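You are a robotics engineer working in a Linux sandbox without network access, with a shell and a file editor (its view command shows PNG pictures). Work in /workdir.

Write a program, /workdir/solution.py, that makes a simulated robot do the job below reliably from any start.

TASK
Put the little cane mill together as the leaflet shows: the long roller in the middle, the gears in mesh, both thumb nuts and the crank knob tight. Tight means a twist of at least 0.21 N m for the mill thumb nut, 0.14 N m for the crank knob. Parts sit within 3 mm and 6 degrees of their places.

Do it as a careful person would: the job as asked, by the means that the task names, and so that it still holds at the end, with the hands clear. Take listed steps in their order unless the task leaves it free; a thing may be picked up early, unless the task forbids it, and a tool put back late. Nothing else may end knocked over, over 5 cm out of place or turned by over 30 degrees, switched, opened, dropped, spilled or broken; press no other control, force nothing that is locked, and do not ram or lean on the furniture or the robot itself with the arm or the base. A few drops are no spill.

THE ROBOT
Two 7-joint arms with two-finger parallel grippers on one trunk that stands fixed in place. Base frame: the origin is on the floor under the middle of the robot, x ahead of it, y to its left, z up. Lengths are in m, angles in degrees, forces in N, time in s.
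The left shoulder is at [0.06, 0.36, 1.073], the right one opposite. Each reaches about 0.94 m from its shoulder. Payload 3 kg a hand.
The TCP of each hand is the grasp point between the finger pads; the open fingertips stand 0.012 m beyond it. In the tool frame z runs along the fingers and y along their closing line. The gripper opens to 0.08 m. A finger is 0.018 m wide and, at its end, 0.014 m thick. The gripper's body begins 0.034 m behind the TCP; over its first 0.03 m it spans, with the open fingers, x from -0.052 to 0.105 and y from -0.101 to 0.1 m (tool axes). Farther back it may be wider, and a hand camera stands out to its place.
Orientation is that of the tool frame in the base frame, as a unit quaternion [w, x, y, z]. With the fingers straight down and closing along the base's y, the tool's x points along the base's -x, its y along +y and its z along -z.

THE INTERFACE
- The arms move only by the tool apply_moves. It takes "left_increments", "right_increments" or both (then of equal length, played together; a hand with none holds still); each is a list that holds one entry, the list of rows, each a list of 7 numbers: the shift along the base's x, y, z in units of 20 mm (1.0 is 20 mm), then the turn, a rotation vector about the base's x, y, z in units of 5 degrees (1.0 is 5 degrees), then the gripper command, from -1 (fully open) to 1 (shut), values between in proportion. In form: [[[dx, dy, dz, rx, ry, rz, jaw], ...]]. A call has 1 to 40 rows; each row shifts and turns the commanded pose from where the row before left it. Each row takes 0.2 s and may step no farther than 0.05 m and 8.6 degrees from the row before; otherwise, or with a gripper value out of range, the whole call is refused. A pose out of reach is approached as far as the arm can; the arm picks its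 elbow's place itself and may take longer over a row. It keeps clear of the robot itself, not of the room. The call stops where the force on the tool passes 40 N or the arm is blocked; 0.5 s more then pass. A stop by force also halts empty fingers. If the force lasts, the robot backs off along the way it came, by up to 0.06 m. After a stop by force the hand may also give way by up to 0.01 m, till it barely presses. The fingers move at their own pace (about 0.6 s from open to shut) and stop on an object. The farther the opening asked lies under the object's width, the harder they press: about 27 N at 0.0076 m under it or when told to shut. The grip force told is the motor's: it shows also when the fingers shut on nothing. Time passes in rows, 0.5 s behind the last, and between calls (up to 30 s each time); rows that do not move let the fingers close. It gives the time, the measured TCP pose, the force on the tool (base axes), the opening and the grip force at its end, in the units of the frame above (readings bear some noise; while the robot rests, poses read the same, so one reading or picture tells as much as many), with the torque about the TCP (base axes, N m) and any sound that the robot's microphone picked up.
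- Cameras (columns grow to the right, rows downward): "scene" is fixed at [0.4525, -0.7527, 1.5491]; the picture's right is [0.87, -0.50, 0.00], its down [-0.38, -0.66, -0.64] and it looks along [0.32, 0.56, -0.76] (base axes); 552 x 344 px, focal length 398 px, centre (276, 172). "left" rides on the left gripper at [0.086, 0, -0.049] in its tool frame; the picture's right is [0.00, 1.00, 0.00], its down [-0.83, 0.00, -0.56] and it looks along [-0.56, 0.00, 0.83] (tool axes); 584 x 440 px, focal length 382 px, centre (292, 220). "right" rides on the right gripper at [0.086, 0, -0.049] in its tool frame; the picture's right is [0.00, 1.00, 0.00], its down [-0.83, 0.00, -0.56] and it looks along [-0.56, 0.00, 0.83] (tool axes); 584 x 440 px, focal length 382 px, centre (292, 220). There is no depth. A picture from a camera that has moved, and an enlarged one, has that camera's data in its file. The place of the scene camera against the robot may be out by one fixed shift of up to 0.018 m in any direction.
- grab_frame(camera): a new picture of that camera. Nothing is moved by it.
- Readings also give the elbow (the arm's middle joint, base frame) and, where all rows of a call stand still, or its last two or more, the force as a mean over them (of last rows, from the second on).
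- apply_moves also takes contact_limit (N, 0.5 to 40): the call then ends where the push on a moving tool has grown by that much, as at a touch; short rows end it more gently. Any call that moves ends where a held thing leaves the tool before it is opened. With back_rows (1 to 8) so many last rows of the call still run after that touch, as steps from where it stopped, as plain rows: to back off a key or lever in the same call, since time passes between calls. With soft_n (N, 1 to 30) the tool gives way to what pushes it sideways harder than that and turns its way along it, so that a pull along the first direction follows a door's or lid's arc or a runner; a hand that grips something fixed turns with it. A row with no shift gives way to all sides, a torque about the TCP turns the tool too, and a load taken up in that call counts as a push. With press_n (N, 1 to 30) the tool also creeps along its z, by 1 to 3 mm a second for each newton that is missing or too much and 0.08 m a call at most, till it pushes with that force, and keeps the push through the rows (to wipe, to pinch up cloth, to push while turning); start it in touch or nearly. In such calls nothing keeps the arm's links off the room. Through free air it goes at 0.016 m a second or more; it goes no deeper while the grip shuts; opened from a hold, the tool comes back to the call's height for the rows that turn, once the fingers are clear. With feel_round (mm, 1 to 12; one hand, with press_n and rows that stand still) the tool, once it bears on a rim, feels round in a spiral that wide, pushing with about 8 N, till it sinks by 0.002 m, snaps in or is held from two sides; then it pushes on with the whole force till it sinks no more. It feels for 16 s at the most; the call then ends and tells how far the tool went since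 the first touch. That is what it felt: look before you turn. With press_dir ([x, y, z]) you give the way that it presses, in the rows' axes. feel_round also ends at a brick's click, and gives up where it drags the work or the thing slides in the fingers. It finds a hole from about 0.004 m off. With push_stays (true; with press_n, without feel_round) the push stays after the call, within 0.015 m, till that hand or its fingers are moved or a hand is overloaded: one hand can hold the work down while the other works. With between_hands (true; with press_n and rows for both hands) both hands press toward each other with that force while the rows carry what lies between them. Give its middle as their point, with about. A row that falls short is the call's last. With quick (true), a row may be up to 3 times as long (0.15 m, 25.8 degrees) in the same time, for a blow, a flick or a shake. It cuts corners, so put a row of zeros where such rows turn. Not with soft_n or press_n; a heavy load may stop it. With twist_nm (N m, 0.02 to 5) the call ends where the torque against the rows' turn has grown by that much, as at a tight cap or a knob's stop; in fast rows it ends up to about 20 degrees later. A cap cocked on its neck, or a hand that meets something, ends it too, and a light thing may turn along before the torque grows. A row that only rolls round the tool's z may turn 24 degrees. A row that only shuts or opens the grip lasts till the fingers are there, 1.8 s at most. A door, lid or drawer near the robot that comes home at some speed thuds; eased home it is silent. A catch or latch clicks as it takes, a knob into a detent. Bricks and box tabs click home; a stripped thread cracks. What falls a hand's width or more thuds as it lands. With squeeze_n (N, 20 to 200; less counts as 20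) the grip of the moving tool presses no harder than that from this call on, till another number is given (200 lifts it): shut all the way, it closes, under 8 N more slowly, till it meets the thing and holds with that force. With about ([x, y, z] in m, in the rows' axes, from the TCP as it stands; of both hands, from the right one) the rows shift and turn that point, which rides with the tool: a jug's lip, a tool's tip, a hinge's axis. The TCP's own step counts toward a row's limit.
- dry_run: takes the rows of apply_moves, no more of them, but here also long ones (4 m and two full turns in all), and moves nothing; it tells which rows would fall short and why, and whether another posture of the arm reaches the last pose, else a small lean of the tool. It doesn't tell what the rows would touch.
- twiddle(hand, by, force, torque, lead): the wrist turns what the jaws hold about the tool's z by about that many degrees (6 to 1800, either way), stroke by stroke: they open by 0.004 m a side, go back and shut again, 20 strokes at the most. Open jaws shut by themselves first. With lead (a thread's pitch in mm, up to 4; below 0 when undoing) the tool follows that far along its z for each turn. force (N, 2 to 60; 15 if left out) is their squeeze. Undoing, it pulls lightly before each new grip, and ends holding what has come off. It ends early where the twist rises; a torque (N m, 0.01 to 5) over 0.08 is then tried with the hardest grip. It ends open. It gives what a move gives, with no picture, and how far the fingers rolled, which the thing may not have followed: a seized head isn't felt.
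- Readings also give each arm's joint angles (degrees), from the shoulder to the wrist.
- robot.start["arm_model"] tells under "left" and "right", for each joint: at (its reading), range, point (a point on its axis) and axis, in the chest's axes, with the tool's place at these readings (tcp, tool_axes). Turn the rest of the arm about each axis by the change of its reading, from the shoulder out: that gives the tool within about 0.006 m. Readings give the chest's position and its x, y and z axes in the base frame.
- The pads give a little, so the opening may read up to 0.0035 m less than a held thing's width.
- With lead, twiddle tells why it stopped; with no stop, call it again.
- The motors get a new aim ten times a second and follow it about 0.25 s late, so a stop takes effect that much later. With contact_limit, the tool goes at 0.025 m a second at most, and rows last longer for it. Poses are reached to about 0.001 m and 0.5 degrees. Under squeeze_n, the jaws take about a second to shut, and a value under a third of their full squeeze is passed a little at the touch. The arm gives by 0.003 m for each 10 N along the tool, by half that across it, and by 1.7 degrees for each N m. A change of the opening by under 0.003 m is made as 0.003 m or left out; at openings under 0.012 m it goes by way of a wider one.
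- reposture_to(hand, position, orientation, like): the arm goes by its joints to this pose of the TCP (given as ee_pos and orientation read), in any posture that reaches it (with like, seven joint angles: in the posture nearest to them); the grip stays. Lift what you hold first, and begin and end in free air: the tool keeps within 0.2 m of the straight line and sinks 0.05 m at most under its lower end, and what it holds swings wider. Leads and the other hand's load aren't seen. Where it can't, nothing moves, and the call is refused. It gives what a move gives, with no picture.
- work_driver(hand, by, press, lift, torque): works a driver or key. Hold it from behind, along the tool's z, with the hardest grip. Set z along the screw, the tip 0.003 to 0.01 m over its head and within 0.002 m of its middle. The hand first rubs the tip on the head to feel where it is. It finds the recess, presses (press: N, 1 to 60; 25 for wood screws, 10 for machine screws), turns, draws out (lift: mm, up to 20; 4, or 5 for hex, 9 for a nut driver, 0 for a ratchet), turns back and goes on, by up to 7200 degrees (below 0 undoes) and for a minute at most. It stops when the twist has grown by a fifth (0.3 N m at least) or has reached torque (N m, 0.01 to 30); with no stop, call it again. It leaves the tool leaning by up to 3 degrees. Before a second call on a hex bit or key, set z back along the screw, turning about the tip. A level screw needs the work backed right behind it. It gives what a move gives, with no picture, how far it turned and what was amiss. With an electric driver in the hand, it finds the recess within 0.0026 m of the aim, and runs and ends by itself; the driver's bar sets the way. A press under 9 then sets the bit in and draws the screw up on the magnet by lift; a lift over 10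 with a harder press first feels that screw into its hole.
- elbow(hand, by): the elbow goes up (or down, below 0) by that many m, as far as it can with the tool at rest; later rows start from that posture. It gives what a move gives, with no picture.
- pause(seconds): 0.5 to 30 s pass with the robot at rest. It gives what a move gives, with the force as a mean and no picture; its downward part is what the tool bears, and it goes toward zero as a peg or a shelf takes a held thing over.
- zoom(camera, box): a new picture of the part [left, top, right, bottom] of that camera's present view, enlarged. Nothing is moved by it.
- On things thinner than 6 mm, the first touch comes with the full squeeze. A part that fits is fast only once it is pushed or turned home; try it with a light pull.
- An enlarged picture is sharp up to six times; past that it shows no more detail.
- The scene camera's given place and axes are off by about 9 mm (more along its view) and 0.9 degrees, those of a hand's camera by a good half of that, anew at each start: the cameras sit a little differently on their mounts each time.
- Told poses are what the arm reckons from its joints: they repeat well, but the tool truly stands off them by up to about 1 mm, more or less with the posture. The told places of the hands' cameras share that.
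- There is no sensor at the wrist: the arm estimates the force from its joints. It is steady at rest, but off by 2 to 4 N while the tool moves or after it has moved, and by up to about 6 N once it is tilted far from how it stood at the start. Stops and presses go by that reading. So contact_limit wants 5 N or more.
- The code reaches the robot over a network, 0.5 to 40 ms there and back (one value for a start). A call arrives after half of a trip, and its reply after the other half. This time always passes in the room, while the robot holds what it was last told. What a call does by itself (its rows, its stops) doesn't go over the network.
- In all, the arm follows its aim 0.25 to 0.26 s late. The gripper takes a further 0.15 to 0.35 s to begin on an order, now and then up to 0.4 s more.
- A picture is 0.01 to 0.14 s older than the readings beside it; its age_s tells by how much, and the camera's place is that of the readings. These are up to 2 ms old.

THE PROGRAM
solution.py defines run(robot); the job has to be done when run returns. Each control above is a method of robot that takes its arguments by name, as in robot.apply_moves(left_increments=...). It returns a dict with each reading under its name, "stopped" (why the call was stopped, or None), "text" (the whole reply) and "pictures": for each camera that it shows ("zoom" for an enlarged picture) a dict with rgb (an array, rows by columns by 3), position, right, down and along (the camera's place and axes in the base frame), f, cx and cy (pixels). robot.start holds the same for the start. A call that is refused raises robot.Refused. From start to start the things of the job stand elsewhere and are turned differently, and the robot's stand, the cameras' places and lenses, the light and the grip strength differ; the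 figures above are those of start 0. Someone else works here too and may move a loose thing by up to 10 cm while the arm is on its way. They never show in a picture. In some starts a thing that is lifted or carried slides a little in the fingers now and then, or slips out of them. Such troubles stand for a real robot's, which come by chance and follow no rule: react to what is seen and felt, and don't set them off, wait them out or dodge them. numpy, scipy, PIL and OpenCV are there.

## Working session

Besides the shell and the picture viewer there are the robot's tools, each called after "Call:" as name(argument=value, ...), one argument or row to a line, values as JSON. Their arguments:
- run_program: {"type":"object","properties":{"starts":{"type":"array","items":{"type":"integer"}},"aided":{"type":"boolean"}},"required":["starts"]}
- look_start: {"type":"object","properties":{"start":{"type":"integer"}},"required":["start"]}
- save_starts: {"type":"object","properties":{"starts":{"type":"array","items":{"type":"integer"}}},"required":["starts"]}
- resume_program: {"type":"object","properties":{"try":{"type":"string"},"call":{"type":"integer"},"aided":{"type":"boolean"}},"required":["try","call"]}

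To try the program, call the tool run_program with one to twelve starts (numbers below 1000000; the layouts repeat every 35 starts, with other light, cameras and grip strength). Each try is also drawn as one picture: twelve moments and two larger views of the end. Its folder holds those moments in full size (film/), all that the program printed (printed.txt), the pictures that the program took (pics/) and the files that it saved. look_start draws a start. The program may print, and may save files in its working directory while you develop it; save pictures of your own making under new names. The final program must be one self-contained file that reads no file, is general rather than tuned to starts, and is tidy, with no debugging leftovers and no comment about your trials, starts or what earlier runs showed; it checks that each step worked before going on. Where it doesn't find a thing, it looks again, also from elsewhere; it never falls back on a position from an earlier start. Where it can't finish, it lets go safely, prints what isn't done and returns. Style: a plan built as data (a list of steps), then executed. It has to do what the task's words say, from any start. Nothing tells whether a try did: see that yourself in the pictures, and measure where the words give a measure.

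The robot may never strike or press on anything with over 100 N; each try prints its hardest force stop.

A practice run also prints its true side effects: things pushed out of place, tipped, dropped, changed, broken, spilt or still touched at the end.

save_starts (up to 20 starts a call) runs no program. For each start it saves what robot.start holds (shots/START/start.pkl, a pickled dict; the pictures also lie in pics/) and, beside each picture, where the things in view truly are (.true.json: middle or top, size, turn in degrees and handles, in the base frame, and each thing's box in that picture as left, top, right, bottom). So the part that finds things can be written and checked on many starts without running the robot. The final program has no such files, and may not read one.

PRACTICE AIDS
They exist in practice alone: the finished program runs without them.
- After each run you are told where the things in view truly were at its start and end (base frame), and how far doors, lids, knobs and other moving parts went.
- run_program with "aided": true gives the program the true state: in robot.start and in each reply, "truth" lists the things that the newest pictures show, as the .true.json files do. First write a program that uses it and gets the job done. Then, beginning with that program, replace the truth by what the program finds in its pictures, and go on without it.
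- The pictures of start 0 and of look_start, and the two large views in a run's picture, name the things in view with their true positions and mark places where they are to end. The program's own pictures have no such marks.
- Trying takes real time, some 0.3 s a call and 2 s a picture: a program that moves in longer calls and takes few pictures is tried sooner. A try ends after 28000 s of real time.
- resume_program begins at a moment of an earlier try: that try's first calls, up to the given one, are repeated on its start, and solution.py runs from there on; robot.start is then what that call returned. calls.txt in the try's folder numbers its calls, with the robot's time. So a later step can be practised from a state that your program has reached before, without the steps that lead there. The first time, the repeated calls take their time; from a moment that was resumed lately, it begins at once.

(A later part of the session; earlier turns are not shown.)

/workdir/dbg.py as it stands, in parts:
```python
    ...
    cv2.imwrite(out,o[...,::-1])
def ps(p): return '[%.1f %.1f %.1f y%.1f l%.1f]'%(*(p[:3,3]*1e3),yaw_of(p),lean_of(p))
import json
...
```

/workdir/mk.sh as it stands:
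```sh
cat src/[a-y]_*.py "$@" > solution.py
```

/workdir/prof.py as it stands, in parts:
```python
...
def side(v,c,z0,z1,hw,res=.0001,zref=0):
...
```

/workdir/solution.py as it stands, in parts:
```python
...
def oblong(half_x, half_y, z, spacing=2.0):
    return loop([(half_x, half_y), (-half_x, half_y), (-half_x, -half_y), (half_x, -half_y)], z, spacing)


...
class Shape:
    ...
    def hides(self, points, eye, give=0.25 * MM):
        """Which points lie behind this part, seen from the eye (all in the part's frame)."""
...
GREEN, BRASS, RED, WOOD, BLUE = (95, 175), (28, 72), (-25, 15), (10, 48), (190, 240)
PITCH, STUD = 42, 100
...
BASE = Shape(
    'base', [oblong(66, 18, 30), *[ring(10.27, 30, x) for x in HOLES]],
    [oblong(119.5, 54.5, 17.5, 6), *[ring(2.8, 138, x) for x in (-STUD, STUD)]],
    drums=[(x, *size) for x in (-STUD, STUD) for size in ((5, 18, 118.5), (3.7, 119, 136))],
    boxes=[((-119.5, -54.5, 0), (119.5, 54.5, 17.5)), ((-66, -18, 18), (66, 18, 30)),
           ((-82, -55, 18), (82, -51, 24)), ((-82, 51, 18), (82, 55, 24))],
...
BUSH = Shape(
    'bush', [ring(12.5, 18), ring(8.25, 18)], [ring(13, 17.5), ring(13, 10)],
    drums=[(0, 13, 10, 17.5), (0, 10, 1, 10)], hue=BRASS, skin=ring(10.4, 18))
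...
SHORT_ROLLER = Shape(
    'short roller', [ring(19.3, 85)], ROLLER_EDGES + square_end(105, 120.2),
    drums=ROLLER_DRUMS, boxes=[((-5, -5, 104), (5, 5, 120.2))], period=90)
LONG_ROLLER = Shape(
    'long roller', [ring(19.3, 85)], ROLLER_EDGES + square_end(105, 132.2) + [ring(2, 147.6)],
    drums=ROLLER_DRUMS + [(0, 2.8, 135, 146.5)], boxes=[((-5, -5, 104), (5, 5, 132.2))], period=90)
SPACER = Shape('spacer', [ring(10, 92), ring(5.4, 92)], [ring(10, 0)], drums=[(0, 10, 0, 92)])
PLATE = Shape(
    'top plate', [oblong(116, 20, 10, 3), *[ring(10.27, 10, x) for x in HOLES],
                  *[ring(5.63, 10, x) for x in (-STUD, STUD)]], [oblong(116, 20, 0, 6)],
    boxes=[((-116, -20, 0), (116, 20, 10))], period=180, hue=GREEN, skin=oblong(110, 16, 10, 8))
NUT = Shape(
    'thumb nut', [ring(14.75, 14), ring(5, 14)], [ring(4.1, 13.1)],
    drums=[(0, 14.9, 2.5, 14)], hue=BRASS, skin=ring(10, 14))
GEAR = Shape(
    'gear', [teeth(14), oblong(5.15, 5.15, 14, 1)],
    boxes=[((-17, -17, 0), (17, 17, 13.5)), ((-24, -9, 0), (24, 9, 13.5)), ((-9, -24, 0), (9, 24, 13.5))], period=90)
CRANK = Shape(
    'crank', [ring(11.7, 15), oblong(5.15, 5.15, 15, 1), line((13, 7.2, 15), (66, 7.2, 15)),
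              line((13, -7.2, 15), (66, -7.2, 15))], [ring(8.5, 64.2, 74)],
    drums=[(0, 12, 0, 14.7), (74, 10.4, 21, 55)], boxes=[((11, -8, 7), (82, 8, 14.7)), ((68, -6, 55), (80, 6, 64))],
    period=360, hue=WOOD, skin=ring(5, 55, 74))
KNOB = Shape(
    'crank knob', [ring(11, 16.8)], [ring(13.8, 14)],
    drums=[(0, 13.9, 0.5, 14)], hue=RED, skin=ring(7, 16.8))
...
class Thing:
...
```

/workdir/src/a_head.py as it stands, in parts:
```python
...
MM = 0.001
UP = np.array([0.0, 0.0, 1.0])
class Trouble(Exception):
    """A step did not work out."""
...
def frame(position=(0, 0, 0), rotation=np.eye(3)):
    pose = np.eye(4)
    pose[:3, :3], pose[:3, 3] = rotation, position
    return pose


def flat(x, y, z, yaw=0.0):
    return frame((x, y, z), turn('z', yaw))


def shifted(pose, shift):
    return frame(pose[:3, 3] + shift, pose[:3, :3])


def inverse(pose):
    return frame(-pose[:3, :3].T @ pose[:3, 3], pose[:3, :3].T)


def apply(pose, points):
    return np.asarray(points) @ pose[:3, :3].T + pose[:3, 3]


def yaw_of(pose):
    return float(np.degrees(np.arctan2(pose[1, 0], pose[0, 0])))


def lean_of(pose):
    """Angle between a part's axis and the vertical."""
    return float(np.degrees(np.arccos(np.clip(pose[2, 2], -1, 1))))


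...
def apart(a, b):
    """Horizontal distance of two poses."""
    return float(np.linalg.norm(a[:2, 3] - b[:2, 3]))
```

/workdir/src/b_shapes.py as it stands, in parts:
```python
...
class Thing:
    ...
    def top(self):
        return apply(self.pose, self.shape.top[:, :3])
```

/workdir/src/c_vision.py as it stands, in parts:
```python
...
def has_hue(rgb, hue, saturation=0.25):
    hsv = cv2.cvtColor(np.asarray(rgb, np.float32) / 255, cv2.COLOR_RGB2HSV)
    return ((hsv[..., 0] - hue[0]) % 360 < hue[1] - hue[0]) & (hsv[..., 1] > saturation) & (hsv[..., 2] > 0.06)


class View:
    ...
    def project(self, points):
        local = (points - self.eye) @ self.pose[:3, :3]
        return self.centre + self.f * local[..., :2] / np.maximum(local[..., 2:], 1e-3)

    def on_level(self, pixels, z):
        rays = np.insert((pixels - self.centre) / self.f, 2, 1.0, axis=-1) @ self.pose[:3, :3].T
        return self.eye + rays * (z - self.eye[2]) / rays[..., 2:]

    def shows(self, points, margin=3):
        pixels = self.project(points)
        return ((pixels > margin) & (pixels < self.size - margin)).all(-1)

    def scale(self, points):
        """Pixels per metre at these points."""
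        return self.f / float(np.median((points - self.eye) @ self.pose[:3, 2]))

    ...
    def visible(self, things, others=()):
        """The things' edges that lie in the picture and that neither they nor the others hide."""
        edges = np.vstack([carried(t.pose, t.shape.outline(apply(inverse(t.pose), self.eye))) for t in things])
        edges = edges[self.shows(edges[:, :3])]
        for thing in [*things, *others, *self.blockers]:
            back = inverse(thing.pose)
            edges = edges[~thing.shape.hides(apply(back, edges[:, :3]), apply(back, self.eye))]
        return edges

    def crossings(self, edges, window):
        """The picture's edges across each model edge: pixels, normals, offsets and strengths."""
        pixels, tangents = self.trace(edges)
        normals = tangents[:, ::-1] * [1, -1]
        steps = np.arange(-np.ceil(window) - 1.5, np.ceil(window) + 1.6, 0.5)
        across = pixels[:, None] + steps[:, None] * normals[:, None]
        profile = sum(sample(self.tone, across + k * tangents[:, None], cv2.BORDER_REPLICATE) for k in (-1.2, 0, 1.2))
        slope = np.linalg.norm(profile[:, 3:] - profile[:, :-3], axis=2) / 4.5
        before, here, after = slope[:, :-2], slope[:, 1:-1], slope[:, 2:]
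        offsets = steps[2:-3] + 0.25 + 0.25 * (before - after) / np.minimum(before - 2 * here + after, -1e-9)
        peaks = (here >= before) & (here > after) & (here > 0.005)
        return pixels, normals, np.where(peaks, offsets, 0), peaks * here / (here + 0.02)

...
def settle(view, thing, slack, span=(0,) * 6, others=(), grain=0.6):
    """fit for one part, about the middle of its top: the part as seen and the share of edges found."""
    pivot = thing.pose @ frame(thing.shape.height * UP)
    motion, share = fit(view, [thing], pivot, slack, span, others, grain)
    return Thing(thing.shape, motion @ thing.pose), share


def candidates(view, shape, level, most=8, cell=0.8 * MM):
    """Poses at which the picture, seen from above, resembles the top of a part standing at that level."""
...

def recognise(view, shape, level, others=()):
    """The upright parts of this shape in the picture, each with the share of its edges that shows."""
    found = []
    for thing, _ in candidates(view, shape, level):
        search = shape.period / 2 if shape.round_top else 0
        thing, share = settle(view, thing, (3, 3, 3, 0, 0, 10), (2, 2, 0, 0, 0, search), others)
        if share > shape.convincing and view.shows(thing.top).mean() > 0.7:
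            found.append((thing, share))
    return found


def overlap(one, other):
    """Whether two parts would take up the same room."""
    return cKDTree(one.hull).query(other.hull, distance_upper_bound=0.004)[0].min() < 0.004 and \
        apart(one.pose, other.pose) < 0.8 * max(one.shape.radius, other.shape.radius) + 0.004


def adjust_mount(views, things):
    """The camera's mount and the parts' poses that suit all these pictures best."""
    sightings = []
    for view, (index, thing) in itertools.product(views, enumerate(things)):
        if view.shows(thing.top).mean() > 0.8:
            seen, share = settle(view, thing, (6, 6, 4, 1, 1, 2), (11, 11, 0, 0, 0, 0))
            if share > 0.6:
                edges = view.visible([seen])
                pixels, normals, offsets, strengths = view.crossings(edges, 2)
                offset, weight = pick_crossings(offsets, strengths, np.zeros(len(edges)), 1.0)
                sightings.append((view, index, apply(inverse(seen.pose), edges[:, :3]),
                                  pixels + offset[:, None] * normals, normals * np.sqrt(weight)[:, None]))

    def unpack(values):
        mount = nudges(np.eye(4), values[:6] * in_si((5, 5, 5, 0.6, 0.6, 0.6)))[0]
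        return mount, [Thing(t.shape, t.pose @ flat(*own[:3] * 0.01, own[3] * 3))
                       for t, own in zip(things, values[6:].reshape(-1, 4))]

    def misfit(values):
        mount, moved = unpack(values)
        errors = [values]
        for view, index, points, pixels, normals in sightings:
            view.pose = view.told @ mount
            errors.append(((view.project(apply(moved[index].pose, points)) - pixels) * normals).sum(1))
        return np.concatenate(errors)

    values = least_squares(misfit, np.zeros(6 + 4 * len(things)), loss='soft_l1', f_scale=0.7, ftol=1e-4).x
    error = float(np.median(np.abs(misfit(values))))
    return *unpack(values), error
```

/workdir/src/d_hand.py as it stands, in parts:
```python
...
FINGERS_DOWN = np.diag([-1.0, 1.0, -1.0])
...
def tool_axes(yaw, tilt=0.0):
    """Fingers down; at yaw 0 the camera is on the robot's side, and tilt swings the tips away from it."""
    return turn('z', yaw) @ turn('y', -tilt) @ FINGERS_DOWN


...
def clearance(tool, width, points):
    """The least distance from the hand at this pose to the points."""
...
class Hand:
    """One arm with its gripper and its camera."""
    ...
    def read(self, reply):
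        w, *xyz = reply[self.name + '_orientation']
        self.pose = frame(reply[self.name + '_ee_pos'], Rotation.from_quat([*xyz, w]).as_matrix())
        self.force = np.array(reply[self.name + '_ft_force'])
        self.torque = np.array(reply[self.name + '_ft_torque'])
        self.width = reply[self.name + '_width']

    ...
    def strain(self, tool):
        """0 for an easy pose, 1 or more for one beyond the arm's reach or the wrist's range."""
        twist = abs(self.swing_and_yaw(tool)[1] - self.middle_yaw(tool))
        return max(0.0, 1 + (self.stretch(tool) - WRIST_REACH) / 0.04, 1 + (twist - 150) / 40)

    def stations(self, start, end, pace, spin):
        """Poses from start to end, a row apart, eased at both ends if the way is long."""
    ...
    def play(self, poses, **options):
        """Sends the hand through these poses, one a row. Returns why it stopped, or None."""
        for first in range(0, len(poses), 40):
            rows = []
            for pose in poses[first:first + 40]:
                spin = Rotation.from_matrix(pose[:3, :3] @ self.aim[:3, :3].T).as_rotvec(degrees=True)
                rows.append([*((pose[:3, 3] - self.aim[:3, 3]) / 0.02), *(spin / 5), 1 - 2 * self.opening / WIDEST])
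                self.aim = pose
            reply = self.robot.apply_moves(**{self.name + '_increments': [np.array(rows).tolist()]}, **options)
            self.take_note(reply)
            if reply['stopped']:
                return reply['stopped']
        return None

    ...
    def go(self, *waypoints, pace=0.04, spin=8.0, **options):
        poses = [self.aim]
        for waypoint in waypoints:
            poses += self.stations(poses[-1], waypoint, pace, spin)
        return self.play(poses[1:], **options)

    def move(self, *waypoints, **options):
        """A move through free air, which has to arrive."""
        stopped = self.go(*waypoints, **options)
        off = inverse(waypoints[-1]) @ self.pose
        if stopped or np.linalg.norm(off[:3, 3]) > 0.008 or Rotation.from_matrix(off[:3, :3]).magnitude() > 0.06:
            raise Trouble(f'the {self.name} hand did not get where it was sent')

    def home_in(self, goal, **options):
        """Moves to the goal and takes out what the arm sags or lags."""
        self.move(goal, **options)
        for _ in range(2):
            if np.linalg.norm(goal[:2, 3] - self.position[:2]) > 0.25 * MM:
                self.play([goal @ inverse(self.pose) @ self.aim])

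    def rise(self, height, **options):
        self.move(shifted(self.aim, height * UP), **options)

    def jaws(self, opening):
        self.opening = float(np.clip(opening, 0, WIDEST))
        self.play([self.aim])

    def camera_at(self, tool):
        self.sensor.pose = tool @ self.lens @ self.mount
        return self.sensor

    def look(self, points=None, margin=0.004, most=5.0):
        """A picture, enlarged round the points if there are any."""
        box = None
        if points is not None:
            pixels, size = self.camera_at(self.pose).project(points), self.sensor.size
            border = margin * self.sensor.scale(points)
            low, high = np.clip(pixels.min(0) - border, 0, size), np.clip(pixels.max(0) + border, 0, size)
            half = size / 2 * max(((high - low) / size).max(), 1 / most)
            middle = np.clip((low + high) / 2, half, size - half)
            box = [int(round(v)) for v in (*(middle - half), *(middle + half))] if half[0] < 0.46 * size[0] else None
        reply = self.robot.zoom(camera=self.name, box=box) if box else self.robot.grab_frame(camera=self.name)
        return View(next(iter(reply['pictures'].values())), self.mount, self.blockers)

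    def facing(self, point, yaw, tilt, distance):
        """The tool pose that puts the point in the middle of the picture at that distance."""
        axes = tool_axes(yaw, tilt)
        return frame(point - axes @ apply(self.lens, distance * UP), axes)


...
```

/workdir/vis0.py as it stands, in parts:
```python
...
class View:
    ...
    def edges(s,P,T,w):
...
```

View /workdir/tmp/m.png

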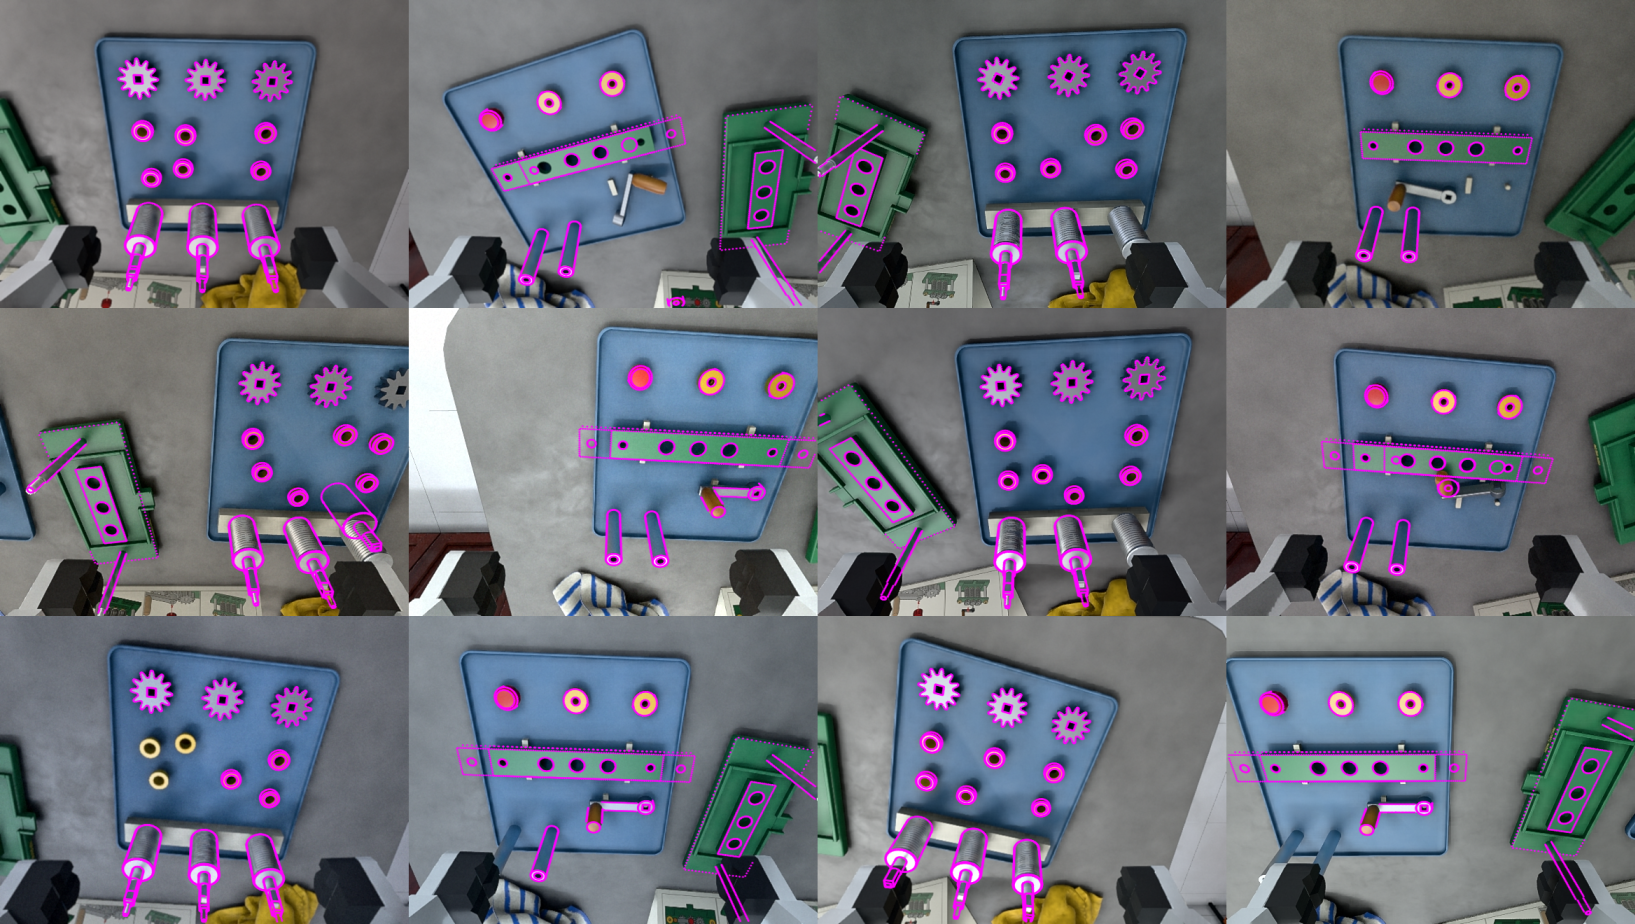

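```bash
cd /workdir && python3 - <<'EOF'
s=open('src/c_vision.py').read()
a=s.index('def recognise(');b=s.index('def overlap(')
s=s[:a]+s[b:]
open('src/c_vision.py','w').write(s)
EOF
cat > src/e_bench.py <<'EOF'
# ---------------------------------------------------------------- the bench

TABLE, TRAY, TABLE_EDGE = 0.73, 0.734, 0.55
LEVELS = {BASE: TABLE, PLATE: TRAY + 0.008, SHORT_ROLLER: TRAY + 0.002, LONG_ROLLER: TRAY + 0.002}
STOCK = {'left': {GEAR: 3, BUSH: 6, SHORT_ROLLER: 2, LONG_ROLLER: 1},
         'right': {PLATE: 1, NUT: 2, KNOB: 1, SPACER: 2, CRANK: 1}}


class Relief:
    """How high things stand on the table, each widened by a margin."""
    CELL = 0.004

    def __init__(self, points, margin):
        heights = np.full((300, 500), TRAY + 0.02, np.float32)
        np.maximum.at(heights, self.cells(points), points[:, 2])
        size = 2 * round(margin / self.CELL) + 1
        self.heights = cv2.dilate(heights, cv2.getStructuringElement(cv2.MORPH_ELLIPSE, (size, size))) + margin

    def cells(self, points):
        return tuple(np.clip(((points[:, :2] + [0, 1]) / self.CELL).astype(int), 0, [299, 499]).T)

    def lift(self, points):
        """How far these points have to rise to pass over everything."""
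        return float((self.heights[self.cells(points)] - points[:, 2]).max())


class Bench:
    """The two hands and what they know of the table: trays, loose parts and the mill so far."""

    def __init__(self, robot):
        self.robot = robot
        self.hands = {name: Hand(robot, name) for name in ('left', 'right')}
        self.trays = {}
        self.loose = []
        self.base = None
        self.fitted = []

    @property
    def mill(self):
        if self.base is None:
            return []
        return [Thing(BASE, self.base)] + [Thing(part.shape, self.base @ part.pose) for part in self.fitted]

    def obstacles(self, but=None):
        return np.vstack([[0, 0, 0], *[thing.hull for thing in self.mill + self.loose if thing is not but]])

    def other(self, hand):
        return self.hands['right' if hand.name == 'left' else 'left']

    def travel(self, hand, goal, margin=0.014):
        """Takes the hand up, over all that is in the way, and down to the goal."""
        if apart(self.other(hand).pose, goal) < 0.45:
            self.park(self.other(hand))
        relief, bulk = Relief(self.obstacles(), margin), hand.bulk
        start, end = hand.aim.copy(), goal.copy()
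        lifts = [pose[2, 3] + relief.lift(apply(pose, bulk)) for pose in [start, *hand.stations(start, end, 0.01, 4)]]
        if max(lifts) < min(start[2, 3], end[2, 3]):
            return hand.home_in(goal)
        start[2, 3] = end[2, 3] = max(*lifts, start[2, 3], end[2, 3])
        hand.home_in(start, end, goal)

    def park(self, hand):
        spot = frame((0.48, 0.46 * hand.side, 1.05), tool_axes(0))
        if apart(hand.pose, spot) > 0.02:
            above = hand.aim.copy()
            above[2, 3] = max(above[2, 3], 1.0)
            hand.move(above, spot)

    def view_of(self, hand, point, distance, yaw=0.0, tilt=-8.0):
        """Brings the camera to face the point, with the hand tilted as far as its reach asks."""
        poses = [hand.facing(np.array(point), yaw, t, distance) for t in np.arange(tilt, 40, 6)]
        self.travel(hand, next((pose for pose in poses if hand.strain(pose) < 0.7), poses[-1]))
        return hand.look()

    def note_tray(self, hand, view):
        """Keeps the outline of the blue tray on this hand's side."""
        mask = cv2.morphologyEx(has_hue(view.rgb, BLUE, 0.3).astype(np.uint8), cv2.MORPH_OPEN, np.ones((13, 13)))
        contours = cv2.findContours(mask, cv2.RETR_EXTERNAL, cv2.CHAIN_APPROX_SIMPLE)[0]
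        if contours:
            outline = view.on_level(max(contours, key=cv2.contourArea)[:, 0] + 0.5, TRAY + 0.008)[:, :2]
            outline = np.vstack([outline, self.trays.get(hand.name, outline)])
            self.trays[hand.name] = cv2.convexHull(outline.astype(np.float32))[:, 0]

    def recognise(self, hand, view, shapes):
        """The upright parts of these shapes in the view, each confirmed in an enlarged picture."""
        found, others = [], self.mill
        for shape in shapes:
            search = shape.period / 2 if shape.round_top else 0
            for thing, _ in candidates(view, shape, LEVELS.get(shape, TRAY)):
                thing, share = settle(view, thing, (3, 3, 3, 0, 0, 10), (2, 2, 0, 0, 0, search))
                if share > 0.75 * shape.convincing and view.shows(thing.top).mean() > 0.7 \
                        and not any(overlap(thing, other) for other in others):
                    thing, share = settle(hand.look(thing.hull), thing, (3, 3, 3, 0, 0, 10), (2, 2, 0, 0, 0, search))
                    if share > shape.convincing:
                        found.append((share, thing))
        kept = []
        for _, thing in sorted(found, key=lambda pair: -pair[0]):
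            if not any(overlap(thing, other) for other in kept):
                kept.append(thing)
        return kept

    def take_stock(self, hand, view, shapes):
        """Brings the list of loose parts up to date with what this view shows."""
        found = self.recognise(hand, view, shapes)
        self.loose = found + [old for old in self.loose if not any(overlap(old, new) for new in found)
                              and not (old.shape in shapes and view.clearly_shows(old.hull))]

    def known(self, shape):
        return [thing for thing in self.loose if thing.shape is shape]

    def lacking(self, hand):
        """The shapes of which this hand's tray should hold more than have been seen."""
        return [shape for shape, count in STOCK[hand.name].items()
                if len(self.known(shape)) + sum(part.shape is shape for part in self.fitted) < count]

    def survey(self, hand):
        """Finds the hand's tray and the parts on it."""
        self.note_tray(hand, self.view_of(hand, (0.75, 0.27 * hand.side, TRAY), 0.42))
        if hand.name not in self.trays:
            raise Trouble(f'there is no tray on the {hand.name}')
        for ahead, aside, distance in ((0, 0, 0.38), (0.09, 0, 0.34), (0.03, 0.08, 0.33), (0.03, -0.08, 0.33)):
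            if self.lacking(hand):
                middle = np.array(cv2.minAreaRect(self.trays[hand.name])[0]) + (ahead, aside)
                view = self.view_of(hand, (*middle, TRAY), distance)
                self.note_tray(hand, view)
                self.take_stock(hand, view, self.lacking(hand))

    def calibrate(self, hand):
        """Finds how the camera sits on the hand, from several views of the flat parts."""
        marks = [t for t in self.loose if t.shape in STOCK[hand.name] and t.shape in (GEAR, BUSH, NUT, PLATE)]
        if len(marks) < 2:
            raise Trouble(f'too few parts on the {hand.name} tray')
        middle = np.mean([thing.top.mean(0) for thing in marks], 0)
        views = []
        for yaw, tilt, distance in ((0, -10, 0.27), (60, -15, 0.2), (0, 15, 0.19), (-60, -15, 0.2), (0, -25, 0.19)):
            views.append(self.view_of(hand, middle, distance, yaw, tilt))
            hand.mount, moved, error = adjust_mount(views, marks)
            for thing, better in zip(marks, moved):
                thing.pose = better.pose
        if error > 0.6:
            raise Trouble(f"the {hand.name} camera's views do not agree")

    def find_base(self, hand):
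        """Searches between the trays for the base, with what has been built on it."""
        gap = np.mean([outline[:, 1].mean() for outline in self.trays.values()])
        around = (0.78, gap) if self.base is None else self.base[:2, 3]
        for ahead, aside in ((0, 0), (0.06, -0.1), (0.06, 0.1), (-0.1, 0)):
            view = self.view_of(hand, (around[0] + ahead, around[1] + aside, TABLE + 0.03), 0.36)
            if self.spot_base(view):
                return
        raise Trouble('the base is not to be seen')

    def spot_base(self, view):
        before, best = self.base, (BASE.convincing, None)
        for thing, _ in candidates(view, BASE, TABLE):
            self.base = thing.pose
            best = max(best, (self.refit(view, (3, 3, 0, 0, 0, 2)), self.base), key=lambda pair: pair[0])
        self.base = before if best[1] is None else best[1]
        return best[1] is not None

    def refit(self, view, span, others=()):
        """Fits the whole mill to the view and returns the share of its edges that were found."""
        motion, share = fit(view, self.mill, shifted(self.base, 0.06 * UP), (4, 4, 2, 0.2, 0.2, 2), span, others)
        self.base = upright(motion @ self.base)
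        return share
EOF
python3 - <<'EOF'
s=open('/workdir/src/a_head.py').read()
s=s.replace('''def lean_of(''','''def upright(pose):
    return flat(*pose[:3, 3], yaw_of(pose))


def lean_of(''')
open('/workdir/src/a_head.py','w').write(s)
s=open('/workdir/src/c_vision.py').read()
s=s.replace('''    def scale(self, points):''','''    def unhidden(self, points, things):
        """Which points neither these things nor the blockers hide."""
        free = np.ones(len(points), bool)
        for thing in [*things, *self.blockers]:
            back = inverse(thing.pose)
            free[free] = ~thing.shape.hides(apply(back, points[free]), apply(back, self.eye))
        return free

    def clearly_shows(self, points, others=(), margin=15):
        return bool(self.shows(points, margin).all() and self.unhidden(points, others).all())

    def scale(self, points):''')
a=s.index("        for thing in [*things, *others, *self.blockers]:");b=s.index("    def crossings")
s=s[:a]+"        return edges[self.unhidden(edges[:, :3], [*things, *others])]\n\n"+s[b:]
open('/workdir/src/c_vision.py','w').write(s)
s=open('/workdir/src/d_hand.py').read()
s=s.replace('''    def home_in(self, goal, **options):
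        """Moves to the goal and takes out what the arm sags or lags."""
        self.move(goal, **options)
        for _ in range(2):
''','''    def home_in(self, *waypoints, **options):
        """A move that also takes out what the arm sags or lags at its end."""
        self.move(*waypoints, **options)
        goal = waypoints[-1]
        for _ in range(2):
''')
s=s.replace('''            poses += self.stations(poses[-1], waypoint, pace, spin)
        return self.play(poses[1:], **options)''','''            if not np.allclose(poses[-1], waypoint, atol=1e-5):
                poses += self.stations(poses[-1], waypoint, pace, spin)
        return self.play(poses[1:], **options)''')
open('/workdir/src/d_hand.py','w').write(s)
EOF
cat > src/f_tow.py <<'EOF'
# ---------------------------------------------------------------- drawing the base within reach

SWERVE = 4.6  # how far the base turns (rad) for each m that a stud is pulled sideways
FOOTPRINT = np.vstack([oblong(120, 55, 0, 12), oblong(16, 72, 0, 12)])[:, :2]


def towed(places, end, directions, step):
    """Base places (rows of x, y, yaw in rad) after the stud at that end is pulled one step."""
    def along(yaws):
        return end * STUD * MM * np.stack([np.cos(yaws), np.sin(yaws)], -1)

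    sideways = end * np.sin(directions - places[:, 2])
    yaws = places[:, 2] + SWERVE * step * sideways
    studs = places[:, :2] + along(places[:, 2]) + step * np.stack([np.cos(directions), np.sin(directions)], -1)
    return np.column_stack([studs - along(yaws), yaws])


class Towing:
    """Plans pulls on the studs that bring the base where both hands work on it with ease."""

    def __init__(self, bench):
        self.bench = bench
        taken = np.zeros((300, 500), np.uint8)
        for outline in bench.trays.values():
            cv2.fillConvexPoly(taken, np.round((outline + [0, 1])[:, ::-1] / Relief.CELL).astype(np.int32), 1)
        taken[Relief.cells(Relief, bench.obstacles(but=None)[:1])] = 1
        for thing in bench.loose:
            taken[Relief.cells(Relief, thing.hull)] = 1
        taken[:int((TABLE_EDGE - 0.012) / Relief.CELL)] = 1
        self.free = (cv2.distanceTransform(1 - taken, cv2.DIST_L2, 5) - cv2.distanceTransform(taken, cv2.DIST_L2, 5)) * Relief.CELL

    @staticmethod
    def spots(places, points):
        """Where these points of the base lie, for each place."""
        cos, sin = np.cos(places[:, 2:]), np.sin(places[:, 2:])
        return places[:, None, :2] + np.stack([cos * points[:, 0] - sin * points[:, 1],
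                                               sin * points[:, 0] + cos * points[:, 1]], -1)

    def room(self, places):
        spots = self.spots(places, FOOTPRINT)
        return self.free[Relief.cells(Relief, spots.reshape(-1, 2))].reshape(len(places), -1).min(1)

    def shortfall(self, places):
        """By how much the studs and the holes lie beyond easy reach."""
        def beyond(hand, offset, reach):
            spots = self.spots(places, np.array([[-offset, 0], [offset, 0]]) * MM)
            return np.linalg.norm(spots - self.bench.hands[hand].shoulder[:2], axis=2).max(1) - reach

        return np.maximum(beyond('right', STUD, 0.782), beyond('left', PITCH, 0.782))

    def first_pull(self):
        """The stud's end and the way to pull it, or None if pulling gains nothing."""
        base = self.bench.base
        places = np.array([[*base[:2, 3], np.radians(yaw_of(base))]])
        if self.shortfall(places)[0] < 0.004:
            return None
        least_room = min(0.012, self.room(places)[0] - 0.001)
        best, choice = self.shortfall(places)[0] - 0.004, None
        costs, firsts = np.zeros(1), None
        for _ in range(3):
            reached = []
            for end in (-1, 1):
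                source = np.repeat(np.arange(len(places)), 24)
                directions = np.tile(np.radians(np.arange(0, 360, 15)), len(places))
                now = places[source]
                alive = self.spots(now, np.array([[end * STUD * MM, 0]]))[:, 0, 0] < 0.88
                for length in np.arange(0.01, 0.205, 0.01):
                    now, source, directions = now[alive], source[alive], directions[alive]
                    now = towed(towed(now, end, directions, 0.005), end, directions, 0.005)
                    alive = self.room(now) >= least_room if len(now) else np.zeros(0, bool)
                    pulls = firsts[source] if firsts is not None else np.column_stack(
                        [np.full(len(now), end), length * np.cos(directions), length * np.sin(directions)])
                    reached.append(np.column_stack([now, costs[source] + 0.003 + 0.03 * length, pulls])[alive])
            reached = np.vstack(reached)
            if not len(reached):
                break
            totals = np.maximum(self.shortfall(reached[:, :3]), -0.008) + reached[:, 3] \
                + 0.5 * np.maximum(0.012 - self.room(reached[:, :3]), 0)
            reached, totals = reached[totals.argsort()], np.sort(totals)
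            if totals[0] < best:
                best, choice = totals[0], (int(reached[0, 4]), np.array([*reached[0, 5:], 0]))
            distinct = np.sort(np.unique(np.round(reached[:, :3] / (0.02, 0.02, 0.2)), axis=0, return_index=True)[1])[:120]
            places, costs, firsts = reached[distinct, :3], reached[distinct, 3], reached[distinct, 4:]
        return choice


def pull_stud(bench, end, shift):
    """Takes a stud by its smooth part and slides the base along the table."""
    def stud():
        return apply(bench.base, np.array([end * STUD, 0, 112]) * MM)

    def cost(option):
        hand, axes = option
        poses = [frame(stud() + share * shift, axes) for share in (0, 1)]
        squeeze = max(0.02 - clearance(pose, 0.04, np.vstack([t.hull for t in bench.loose])) for pose in poses)
        return max(hand.strain(pose) for pose in poses) + 50 * max(squeeze, 0) + 0.3 * np.linalg.norm(axes - FINGERS_DOWN)

    hand, axes = min(((hand, tool_axes(yaw, tilt)) for hand in bench.hands.values() if not hand.held
                      for yaw in range(-45, 46, 15) for tilt in (0, 12, 24)), key=cost)
    hand.jaws(0.045)
    bench.travel(hand, frame(stud() + 0.07 * UP, axes))
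    before = stud()
    if bench.refit(hand.look(), (5, 5, 0, 0, 0, 3)) < BASE.convincing or np.linalg.norm(stud() - before) > 0.012:
        return
    hand.move(frame(stud() + 0.05 * UP, axes))
    if not hand.go(frame(stud(), axes), pace=0.005, contact_limit=10):
        hand.jaws(0)
        if hand.width > 0.005:
            hand.go(shifted(hand.aim, shift * (1 + 0.003 / np.linalg.norm(shift))), pace=0.005)
    hand.let_go(0.035)
    hand.rise(0.06)


def draw_base_near(bench):
    for _ in range(7):
        bench.find_base(bench.hands['right'])
        pull = Towing(bench).first_pull()
        if pull is None:
            return
        pull_stud(bench, *pull)
    raise Trouble('the base could not be drawn within reach')
EOF
python3 - <<'EOF'
s=open('/workdir/src/d_hand.py').read()
s=s.replace('''    def camera_at(''','''    def let_go(self, opening):
        """Takes the strain off the arm, so that it doesn't spring, and opens the fingers."""
        self.held = None
        if np.linalg.norm(self.position - self.aim[:3, 3]) > 0.5 * MM:
            self.play([self.pose])
        self.jaws(opening)

    def camera_at(''')
open('/workdir/src/d_hand.py','w').write(s)
s=open('/workdir/src/e_bench.py').read()
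s=s.replace('''class Relief:
    """How high things stand on the table, each widened by a margin."""
    CELL = 0.004

    def __init__(self, points, margin):
        heights = np.full((300, 500), TRAY + 0.02, np.float32)
        np.maximum.at(heights, self.cells(points), points[:, 2])
        size = 2 * round(margin / self.CELL) + 1
''','''CELL, GRID = 0.004, (300, 500)


def cells(points):
    """The cells of the table's grid in which the points lie."""
    return tuple(np.clip(((points[:, :2] + [0, 1]) / CELL).astype(int), 0, np.array(GRID) - 1).T)


class Relief:
    """How high things stand on the table, each widened by a margin."""

    def __init__(self, points, margin):
        heights = np.full(GRID, TRAY + 0.02, np.float32)
        np.maximum.at(heights, cells(points), points[:, 2])
        size = 2 * round(margin / CELL) + 1
''')
a=s.index("    def cells(self");b=s.index("    def lift(")
s=s[:a]+s[b:]
s=s.replace("self.cells(","cells(").replace("'CRANK: 1}}\n\n\nCELL","'CRANK: 1}}\nCELL").replace("CRANK: 1}}\n\n\nCELL","CRANK: 1}}\nCELL")
open('/workdir/src/e_bench.py','w').write(s)
s=open('/workdir/src/f_tow.py').read()
s=s.replace("        taken[Relief.cells(Relief, bench.obstacles(but=None)[:1])] = 1\n","").replace("Relief.cells(Relief, ","cells(").replace("Relief.CELL","CELL").replace("np.zeros((300, 500), np.uint8)","np.zeros(GRID, np.uint8)")
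s=s.replace("np.round((outline + [0, 1])[:, ::-1] / CELL).astype(np.int32)","np.column_stack(cells(outline)[::-1]).astype(np.int32)")
open('/workdir/src/f_tow.py','w').write(s)
EOF
cat > z_dev.py <<'EOF'


# ======== dev tail
import time as _time, pickle as _pickle, traceback as _tb
_LOG=open('log.txt','w'); _N=[0,0,0.0]; _T0=_time.time()
def log(*a):
    print('%4d %6.1f'%(_N[0],_N[2]),*a,file=_LOG,flush=True)
def ps(p): return '[%.1f %.1f %.1f y%.1f l%.1f]'%(*(p[:3,3]*1e3),yaw_of(p),lean_of(p))
def pt(p): return '[%.1f %.1f %.1f y%.0f t%.0f]'%(*(p[:3,3]*1e3),yaw_of(p[:3,:3]@FINGERS_DOWN),180-lean_of(p))
class Spy:
    def __init__(s,r): s._r=r; s.start=r.start; s.Refused=r.Refused
    def __getattr__(s,n):
        f=getattr(s._r,n)
        def g(**k):
            r=f(**k); _N[0]+=1; _N[2]=r.get('t',_N[2]) or _N[2]
            if 'truth' in r: s.truth=r['truth']
            if r.get('stopped') or n not in('apply_moves','zoom','grab_frame'): log('   !',n,{a:b for a,b in k.items() if 'incr' not in a},r.get('stopped'), '' if n=='apply_moves' else r['text'].split('\n')[0][:300])
            snd=[l for l in r['text'].split('\n') if any(w in l.lower() for w in('sound','thud','click','heard'))]
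            if snd: log('   ~',snd)
            return r
        return g
def overlay(v,things,others=(),txt=''):
    im=v.rgb.copy()
    if things:
      for u in v.project(v.visible(things,others)[:,:3]): cv2.circle(im,(int(u[0]*16-8),int(u[1]*16-8)),10,(255,0,255),-1,cv2.LINE_AA,4)
    cv2.putText(im,txt,(3,16),0,.55,(255,255,0),2); _N[1]+=1
    cv2.imwrite('o%04d_%d.jpg'%(_N[0],_N[1]),im[...,::-1],[1,85])
_fit=fit; QUIET=('recognise','adjust_mount','spot_base')
def fit(view,things,pivot,slack,span=(0,)*6,others=(),grain=.6):
    m,share=_fit(view,things,pivot,slack,span,others,grain)
    st=[f.name for f in _tb.extract_stack()]
    if not any(q in st for q in QUIET):
        d=inverse(pivot)@m@pivot; who=[n for n in st if n not in('fit','settle')][-1]
        txt='%s %s %.2f'%(who,things[0].shape.name,share)
        log('   fit',txt,'d',np.round(d[:3,3]*1e3,1),np.round(Rotation.from_matrix(d[:3,:3]).as_rotvec(degrees=True),1),ps(m@things[0].pose))
        overlay(view,[Thing(t.shape,m@t.pose) for t in things],others,txt)
    return m,share
_adj=adjust_mount
def adjust_mount(v,t):
    m,mv,e=_adj(v,t); log('   mount',np.round(m[:3,3]*1e3,1),np.round(Rotation.from_matrix(m[:3,:3]).as_rotvec(degrees=True),2),'err %.2f z %.1f'%(e,np.mean([x.pose[2,3]-LEVELS.get(x.shape,TRAY) for x in mv])*1e3)); return m,mv,e
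_fp=Towing.first_pull
def _first_pull(s):
    r=_fp(s); b=s.bench.base; p=np.array([[*b[:2,3],np.radians(yaw_of(b))]])
    log('   tow',ps(b),'short %.1f room %.1f'%(s.shortfall(p)[0]*1e3,s.room(p)[0]*1e3),r and (r[0],np.round(r[1]*1e3))); return r
Towing.first_pull=_first_pull
EOF
cat > e2.py <<'EOF'
def run(robot):
    b=Bench(Spy(robot))
    try:
        for h in b.hands.values():
            b.survey(h); log('lacking',[s.name for s in b.lacking(h)],'real %.0f'%(_time.time()-_T0))
            b.calibrate(h); log('real %.0f'%(_time.time()-_T0))
        for t in b.loose: log(t.shape.name,ps(t.pose))
        _pickle.dump((b.trays,[(t.shape.name,t.pose) for t in b.loose]),open('trays.pkl','wb'))
        draw_base_near(b); log('real %.0f'%(_time.time()-_T0))
    except Exception: log(_tb.format_exc())
EOF
sh mk.sh z_dev.py e2.py && python3 -c "import ast;ast.parse(open('solution.py').read())"
```

```text
(no output)
```

Call:
run_program(
  starts=[0,14],
)

```text
start 0: the program ran to its end; ended at 191 s after 189 calls; force stops 0; side effects: none; picture: runs/011_start0/film.png
truly, at the start (base frame, m): cane mill base middle [0.77, -0.136, 0.799], turned -85.0 degrees; mill bush middle [0.771, 0.249, 0.743], turned -90.0 degrees; mill bush middle [0.711, 0.249, 0.743], turned -90.0 degrees; short mill roller middle [0.851, 0.249, 0.797], turned -90.0 degrees; mill gear middle [0.641, 0.249, 0.741], turned -90.0 degrees; mill bush middle [0.718, 0.191, 0.743], turned -30.0 degrees; mill bush middle [0.748, 0.121, 0.743], turned -5.0 degrees; long mill roller middle [0.851, 0.079, 0.81], turned -90.0 degrees; mill gear middle [0.641, 0.164, 0.741], turned -90.0 degrees; mill bush middle [0.771, 0.079, 0.743], turned -90.0 degrees; mill bush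 middle [0.711, 0.079, 0.743], turned -90.0 degrees; short mill roller middle [0.851, 0.164, 0.797], turned -90.0 degrees; mill gear middle [0.641, 0.079, 0.741], turned -90.0 degrees; mill spacer middle [0.867, -0.465, 0.78], turned -90.0 degrees; mill spacer middle [0.867, -0.525, 0.78], turned -90.0 degrees; mill top plate middle [0.74, -0.42, 0.747], turned -90.0 degrees
truly, at the end (base frame, m): cane mill base middle [0.615, -0.126, 0.799], turned -88.0 degrees; mill bush middle [0.771, 0.249, 0.743], turned -90.0 degrees; short mill roller middle [0.851, 0.249, 0.797], turned -90.0 degrees; mill bush middle [0.718, 0.191, 0.743], turned -30.0 degrees; mill bush middle [0.748, 0.121, 0.743], turned -5.0 degrees; long mill roller middle [0.851, 0.079, 0.81], turned -90.0 degrees; mill gear middle [0.641, 0.164, 0.741], turned -90.0 degrees; mill bush middle [0.771, 0.079, 0.743], turned -90.0 degrees; mill bush middle [0.711, 0.079, 0.743], turned -90.0 degrees; short mill roller middle [0.851, 0.164, 0.797], turned -90.0 degrees; mill gear middle [0.641, 0.079, 0.741], turned -90.0 degrees; mill spacer middle [0.867, -0.465, 0.78], turned -90.0 degrees; mill spacer middle [0.867, -0.525, 0.78], turned -90.0 degrees; mill top plate middle [0.74, -0.42, 0.747], turned -90.0 degrees; mill crank middle [0.807, -0.356, 0.766], turned -90.0 degrees; mill thumb nut middle [0.655, -0.335, 0.741], turned -90.0 degrees

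start 14: the program ran to its end; ended at 252 s after 236 calls; force stops 1, the hardest at 40 N; side effects: none; picture: runs/011_start14/film.png
truly, at the start (base frame, m): cane mill base middle [0.828, -0.125, 0.799], turned 171.0 degrees; mill bush middle [0.797, 0.285, 0.743], turned -97.0 degrees; mill bush middle [0.737, 0.292, 0.743], turned -97.0 degrees; short mill roller middle [0.877, 0.276, 0.797], turned -97.0 degrees; mill gear middle [0.668, 0.3, 0.741], turned -97.0 degrees; mill bush middle [0.765, 0.229, 0.743], turned -141.0 degrees; mill bush middle [0.712, 0.169, 0.743], turned -128.0 degrees; long mill roller middle [0.857, 0.107, 0.81], turned -97.0 degrees; mill gear middle [0.658, 0.215, 0.741], turned -97.0 degrees; mill bush middle [0.765, 0.13, 0.743], turned -142.0 degrees; mill bush middle [0.718, 0.123, 0.743], turned -97.0 degrees; short mill roller middle [0.867, 0.191, 0.797], turned -97.0 degrees; mill gear middle [0.648, 0.131, 0.741], turned -97.0 degrees; mill spacer middle [0.868, -0.424, 0.78], turned -91.0 degrees; mill spacer middle [0.867, -0.484, 0.78], turned -91.0 degrees; mill top plate middle [0.742, -0.377, 0.747], turned -91.0 degrees
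truly, at the end (base frame, m): cane mill base middle [0.681, -0.031, 0.799], turned 156.0 degrees; mill bush middle [0.797, 0.285, 0.743], turned -97.0 degrees; mill bush middle [0.737, 0.292, 0.743], turned -97.0 degrees; short mill roller middle [0.877, 0.276, 0.797], turned -97.0 degrees; mill gear middle [0.668, 0.3, 0.741], turned -97.0 degrees; mill bush middle [0.765, 0.229, 0.743], turned -141.0 degrees; mill bush middle [0.712, 0.169, 0.743], turned -128.0 degrees; long mill roller middle [0.857, 0.107, 0.81], turned -97.0 degrees; mill gear middle [0.658, 0.215, 0.741], turned -97.0 degrees; mill bush middle [0.765, 0.13, 0.743], turned -142.0 degrees; mill bush middle [0.718, 0.123, 0.743], turned -97.0 degrees; short mill roller middle [0.867, 0.191, 0.797], turned -97.0 degrees; mill gear middle [0.648, 0.131, 0.741], turned -97.0 degrees; mill spacer middle [0.868, -0.424, 0.78], turned -91.0 degrees; mill spacer middle [0.867, -0.484, 0.78], turned -91.0 degrees; mill top plate middle [0.742, -0.377, 0.747], turned -91.0 degrees
```

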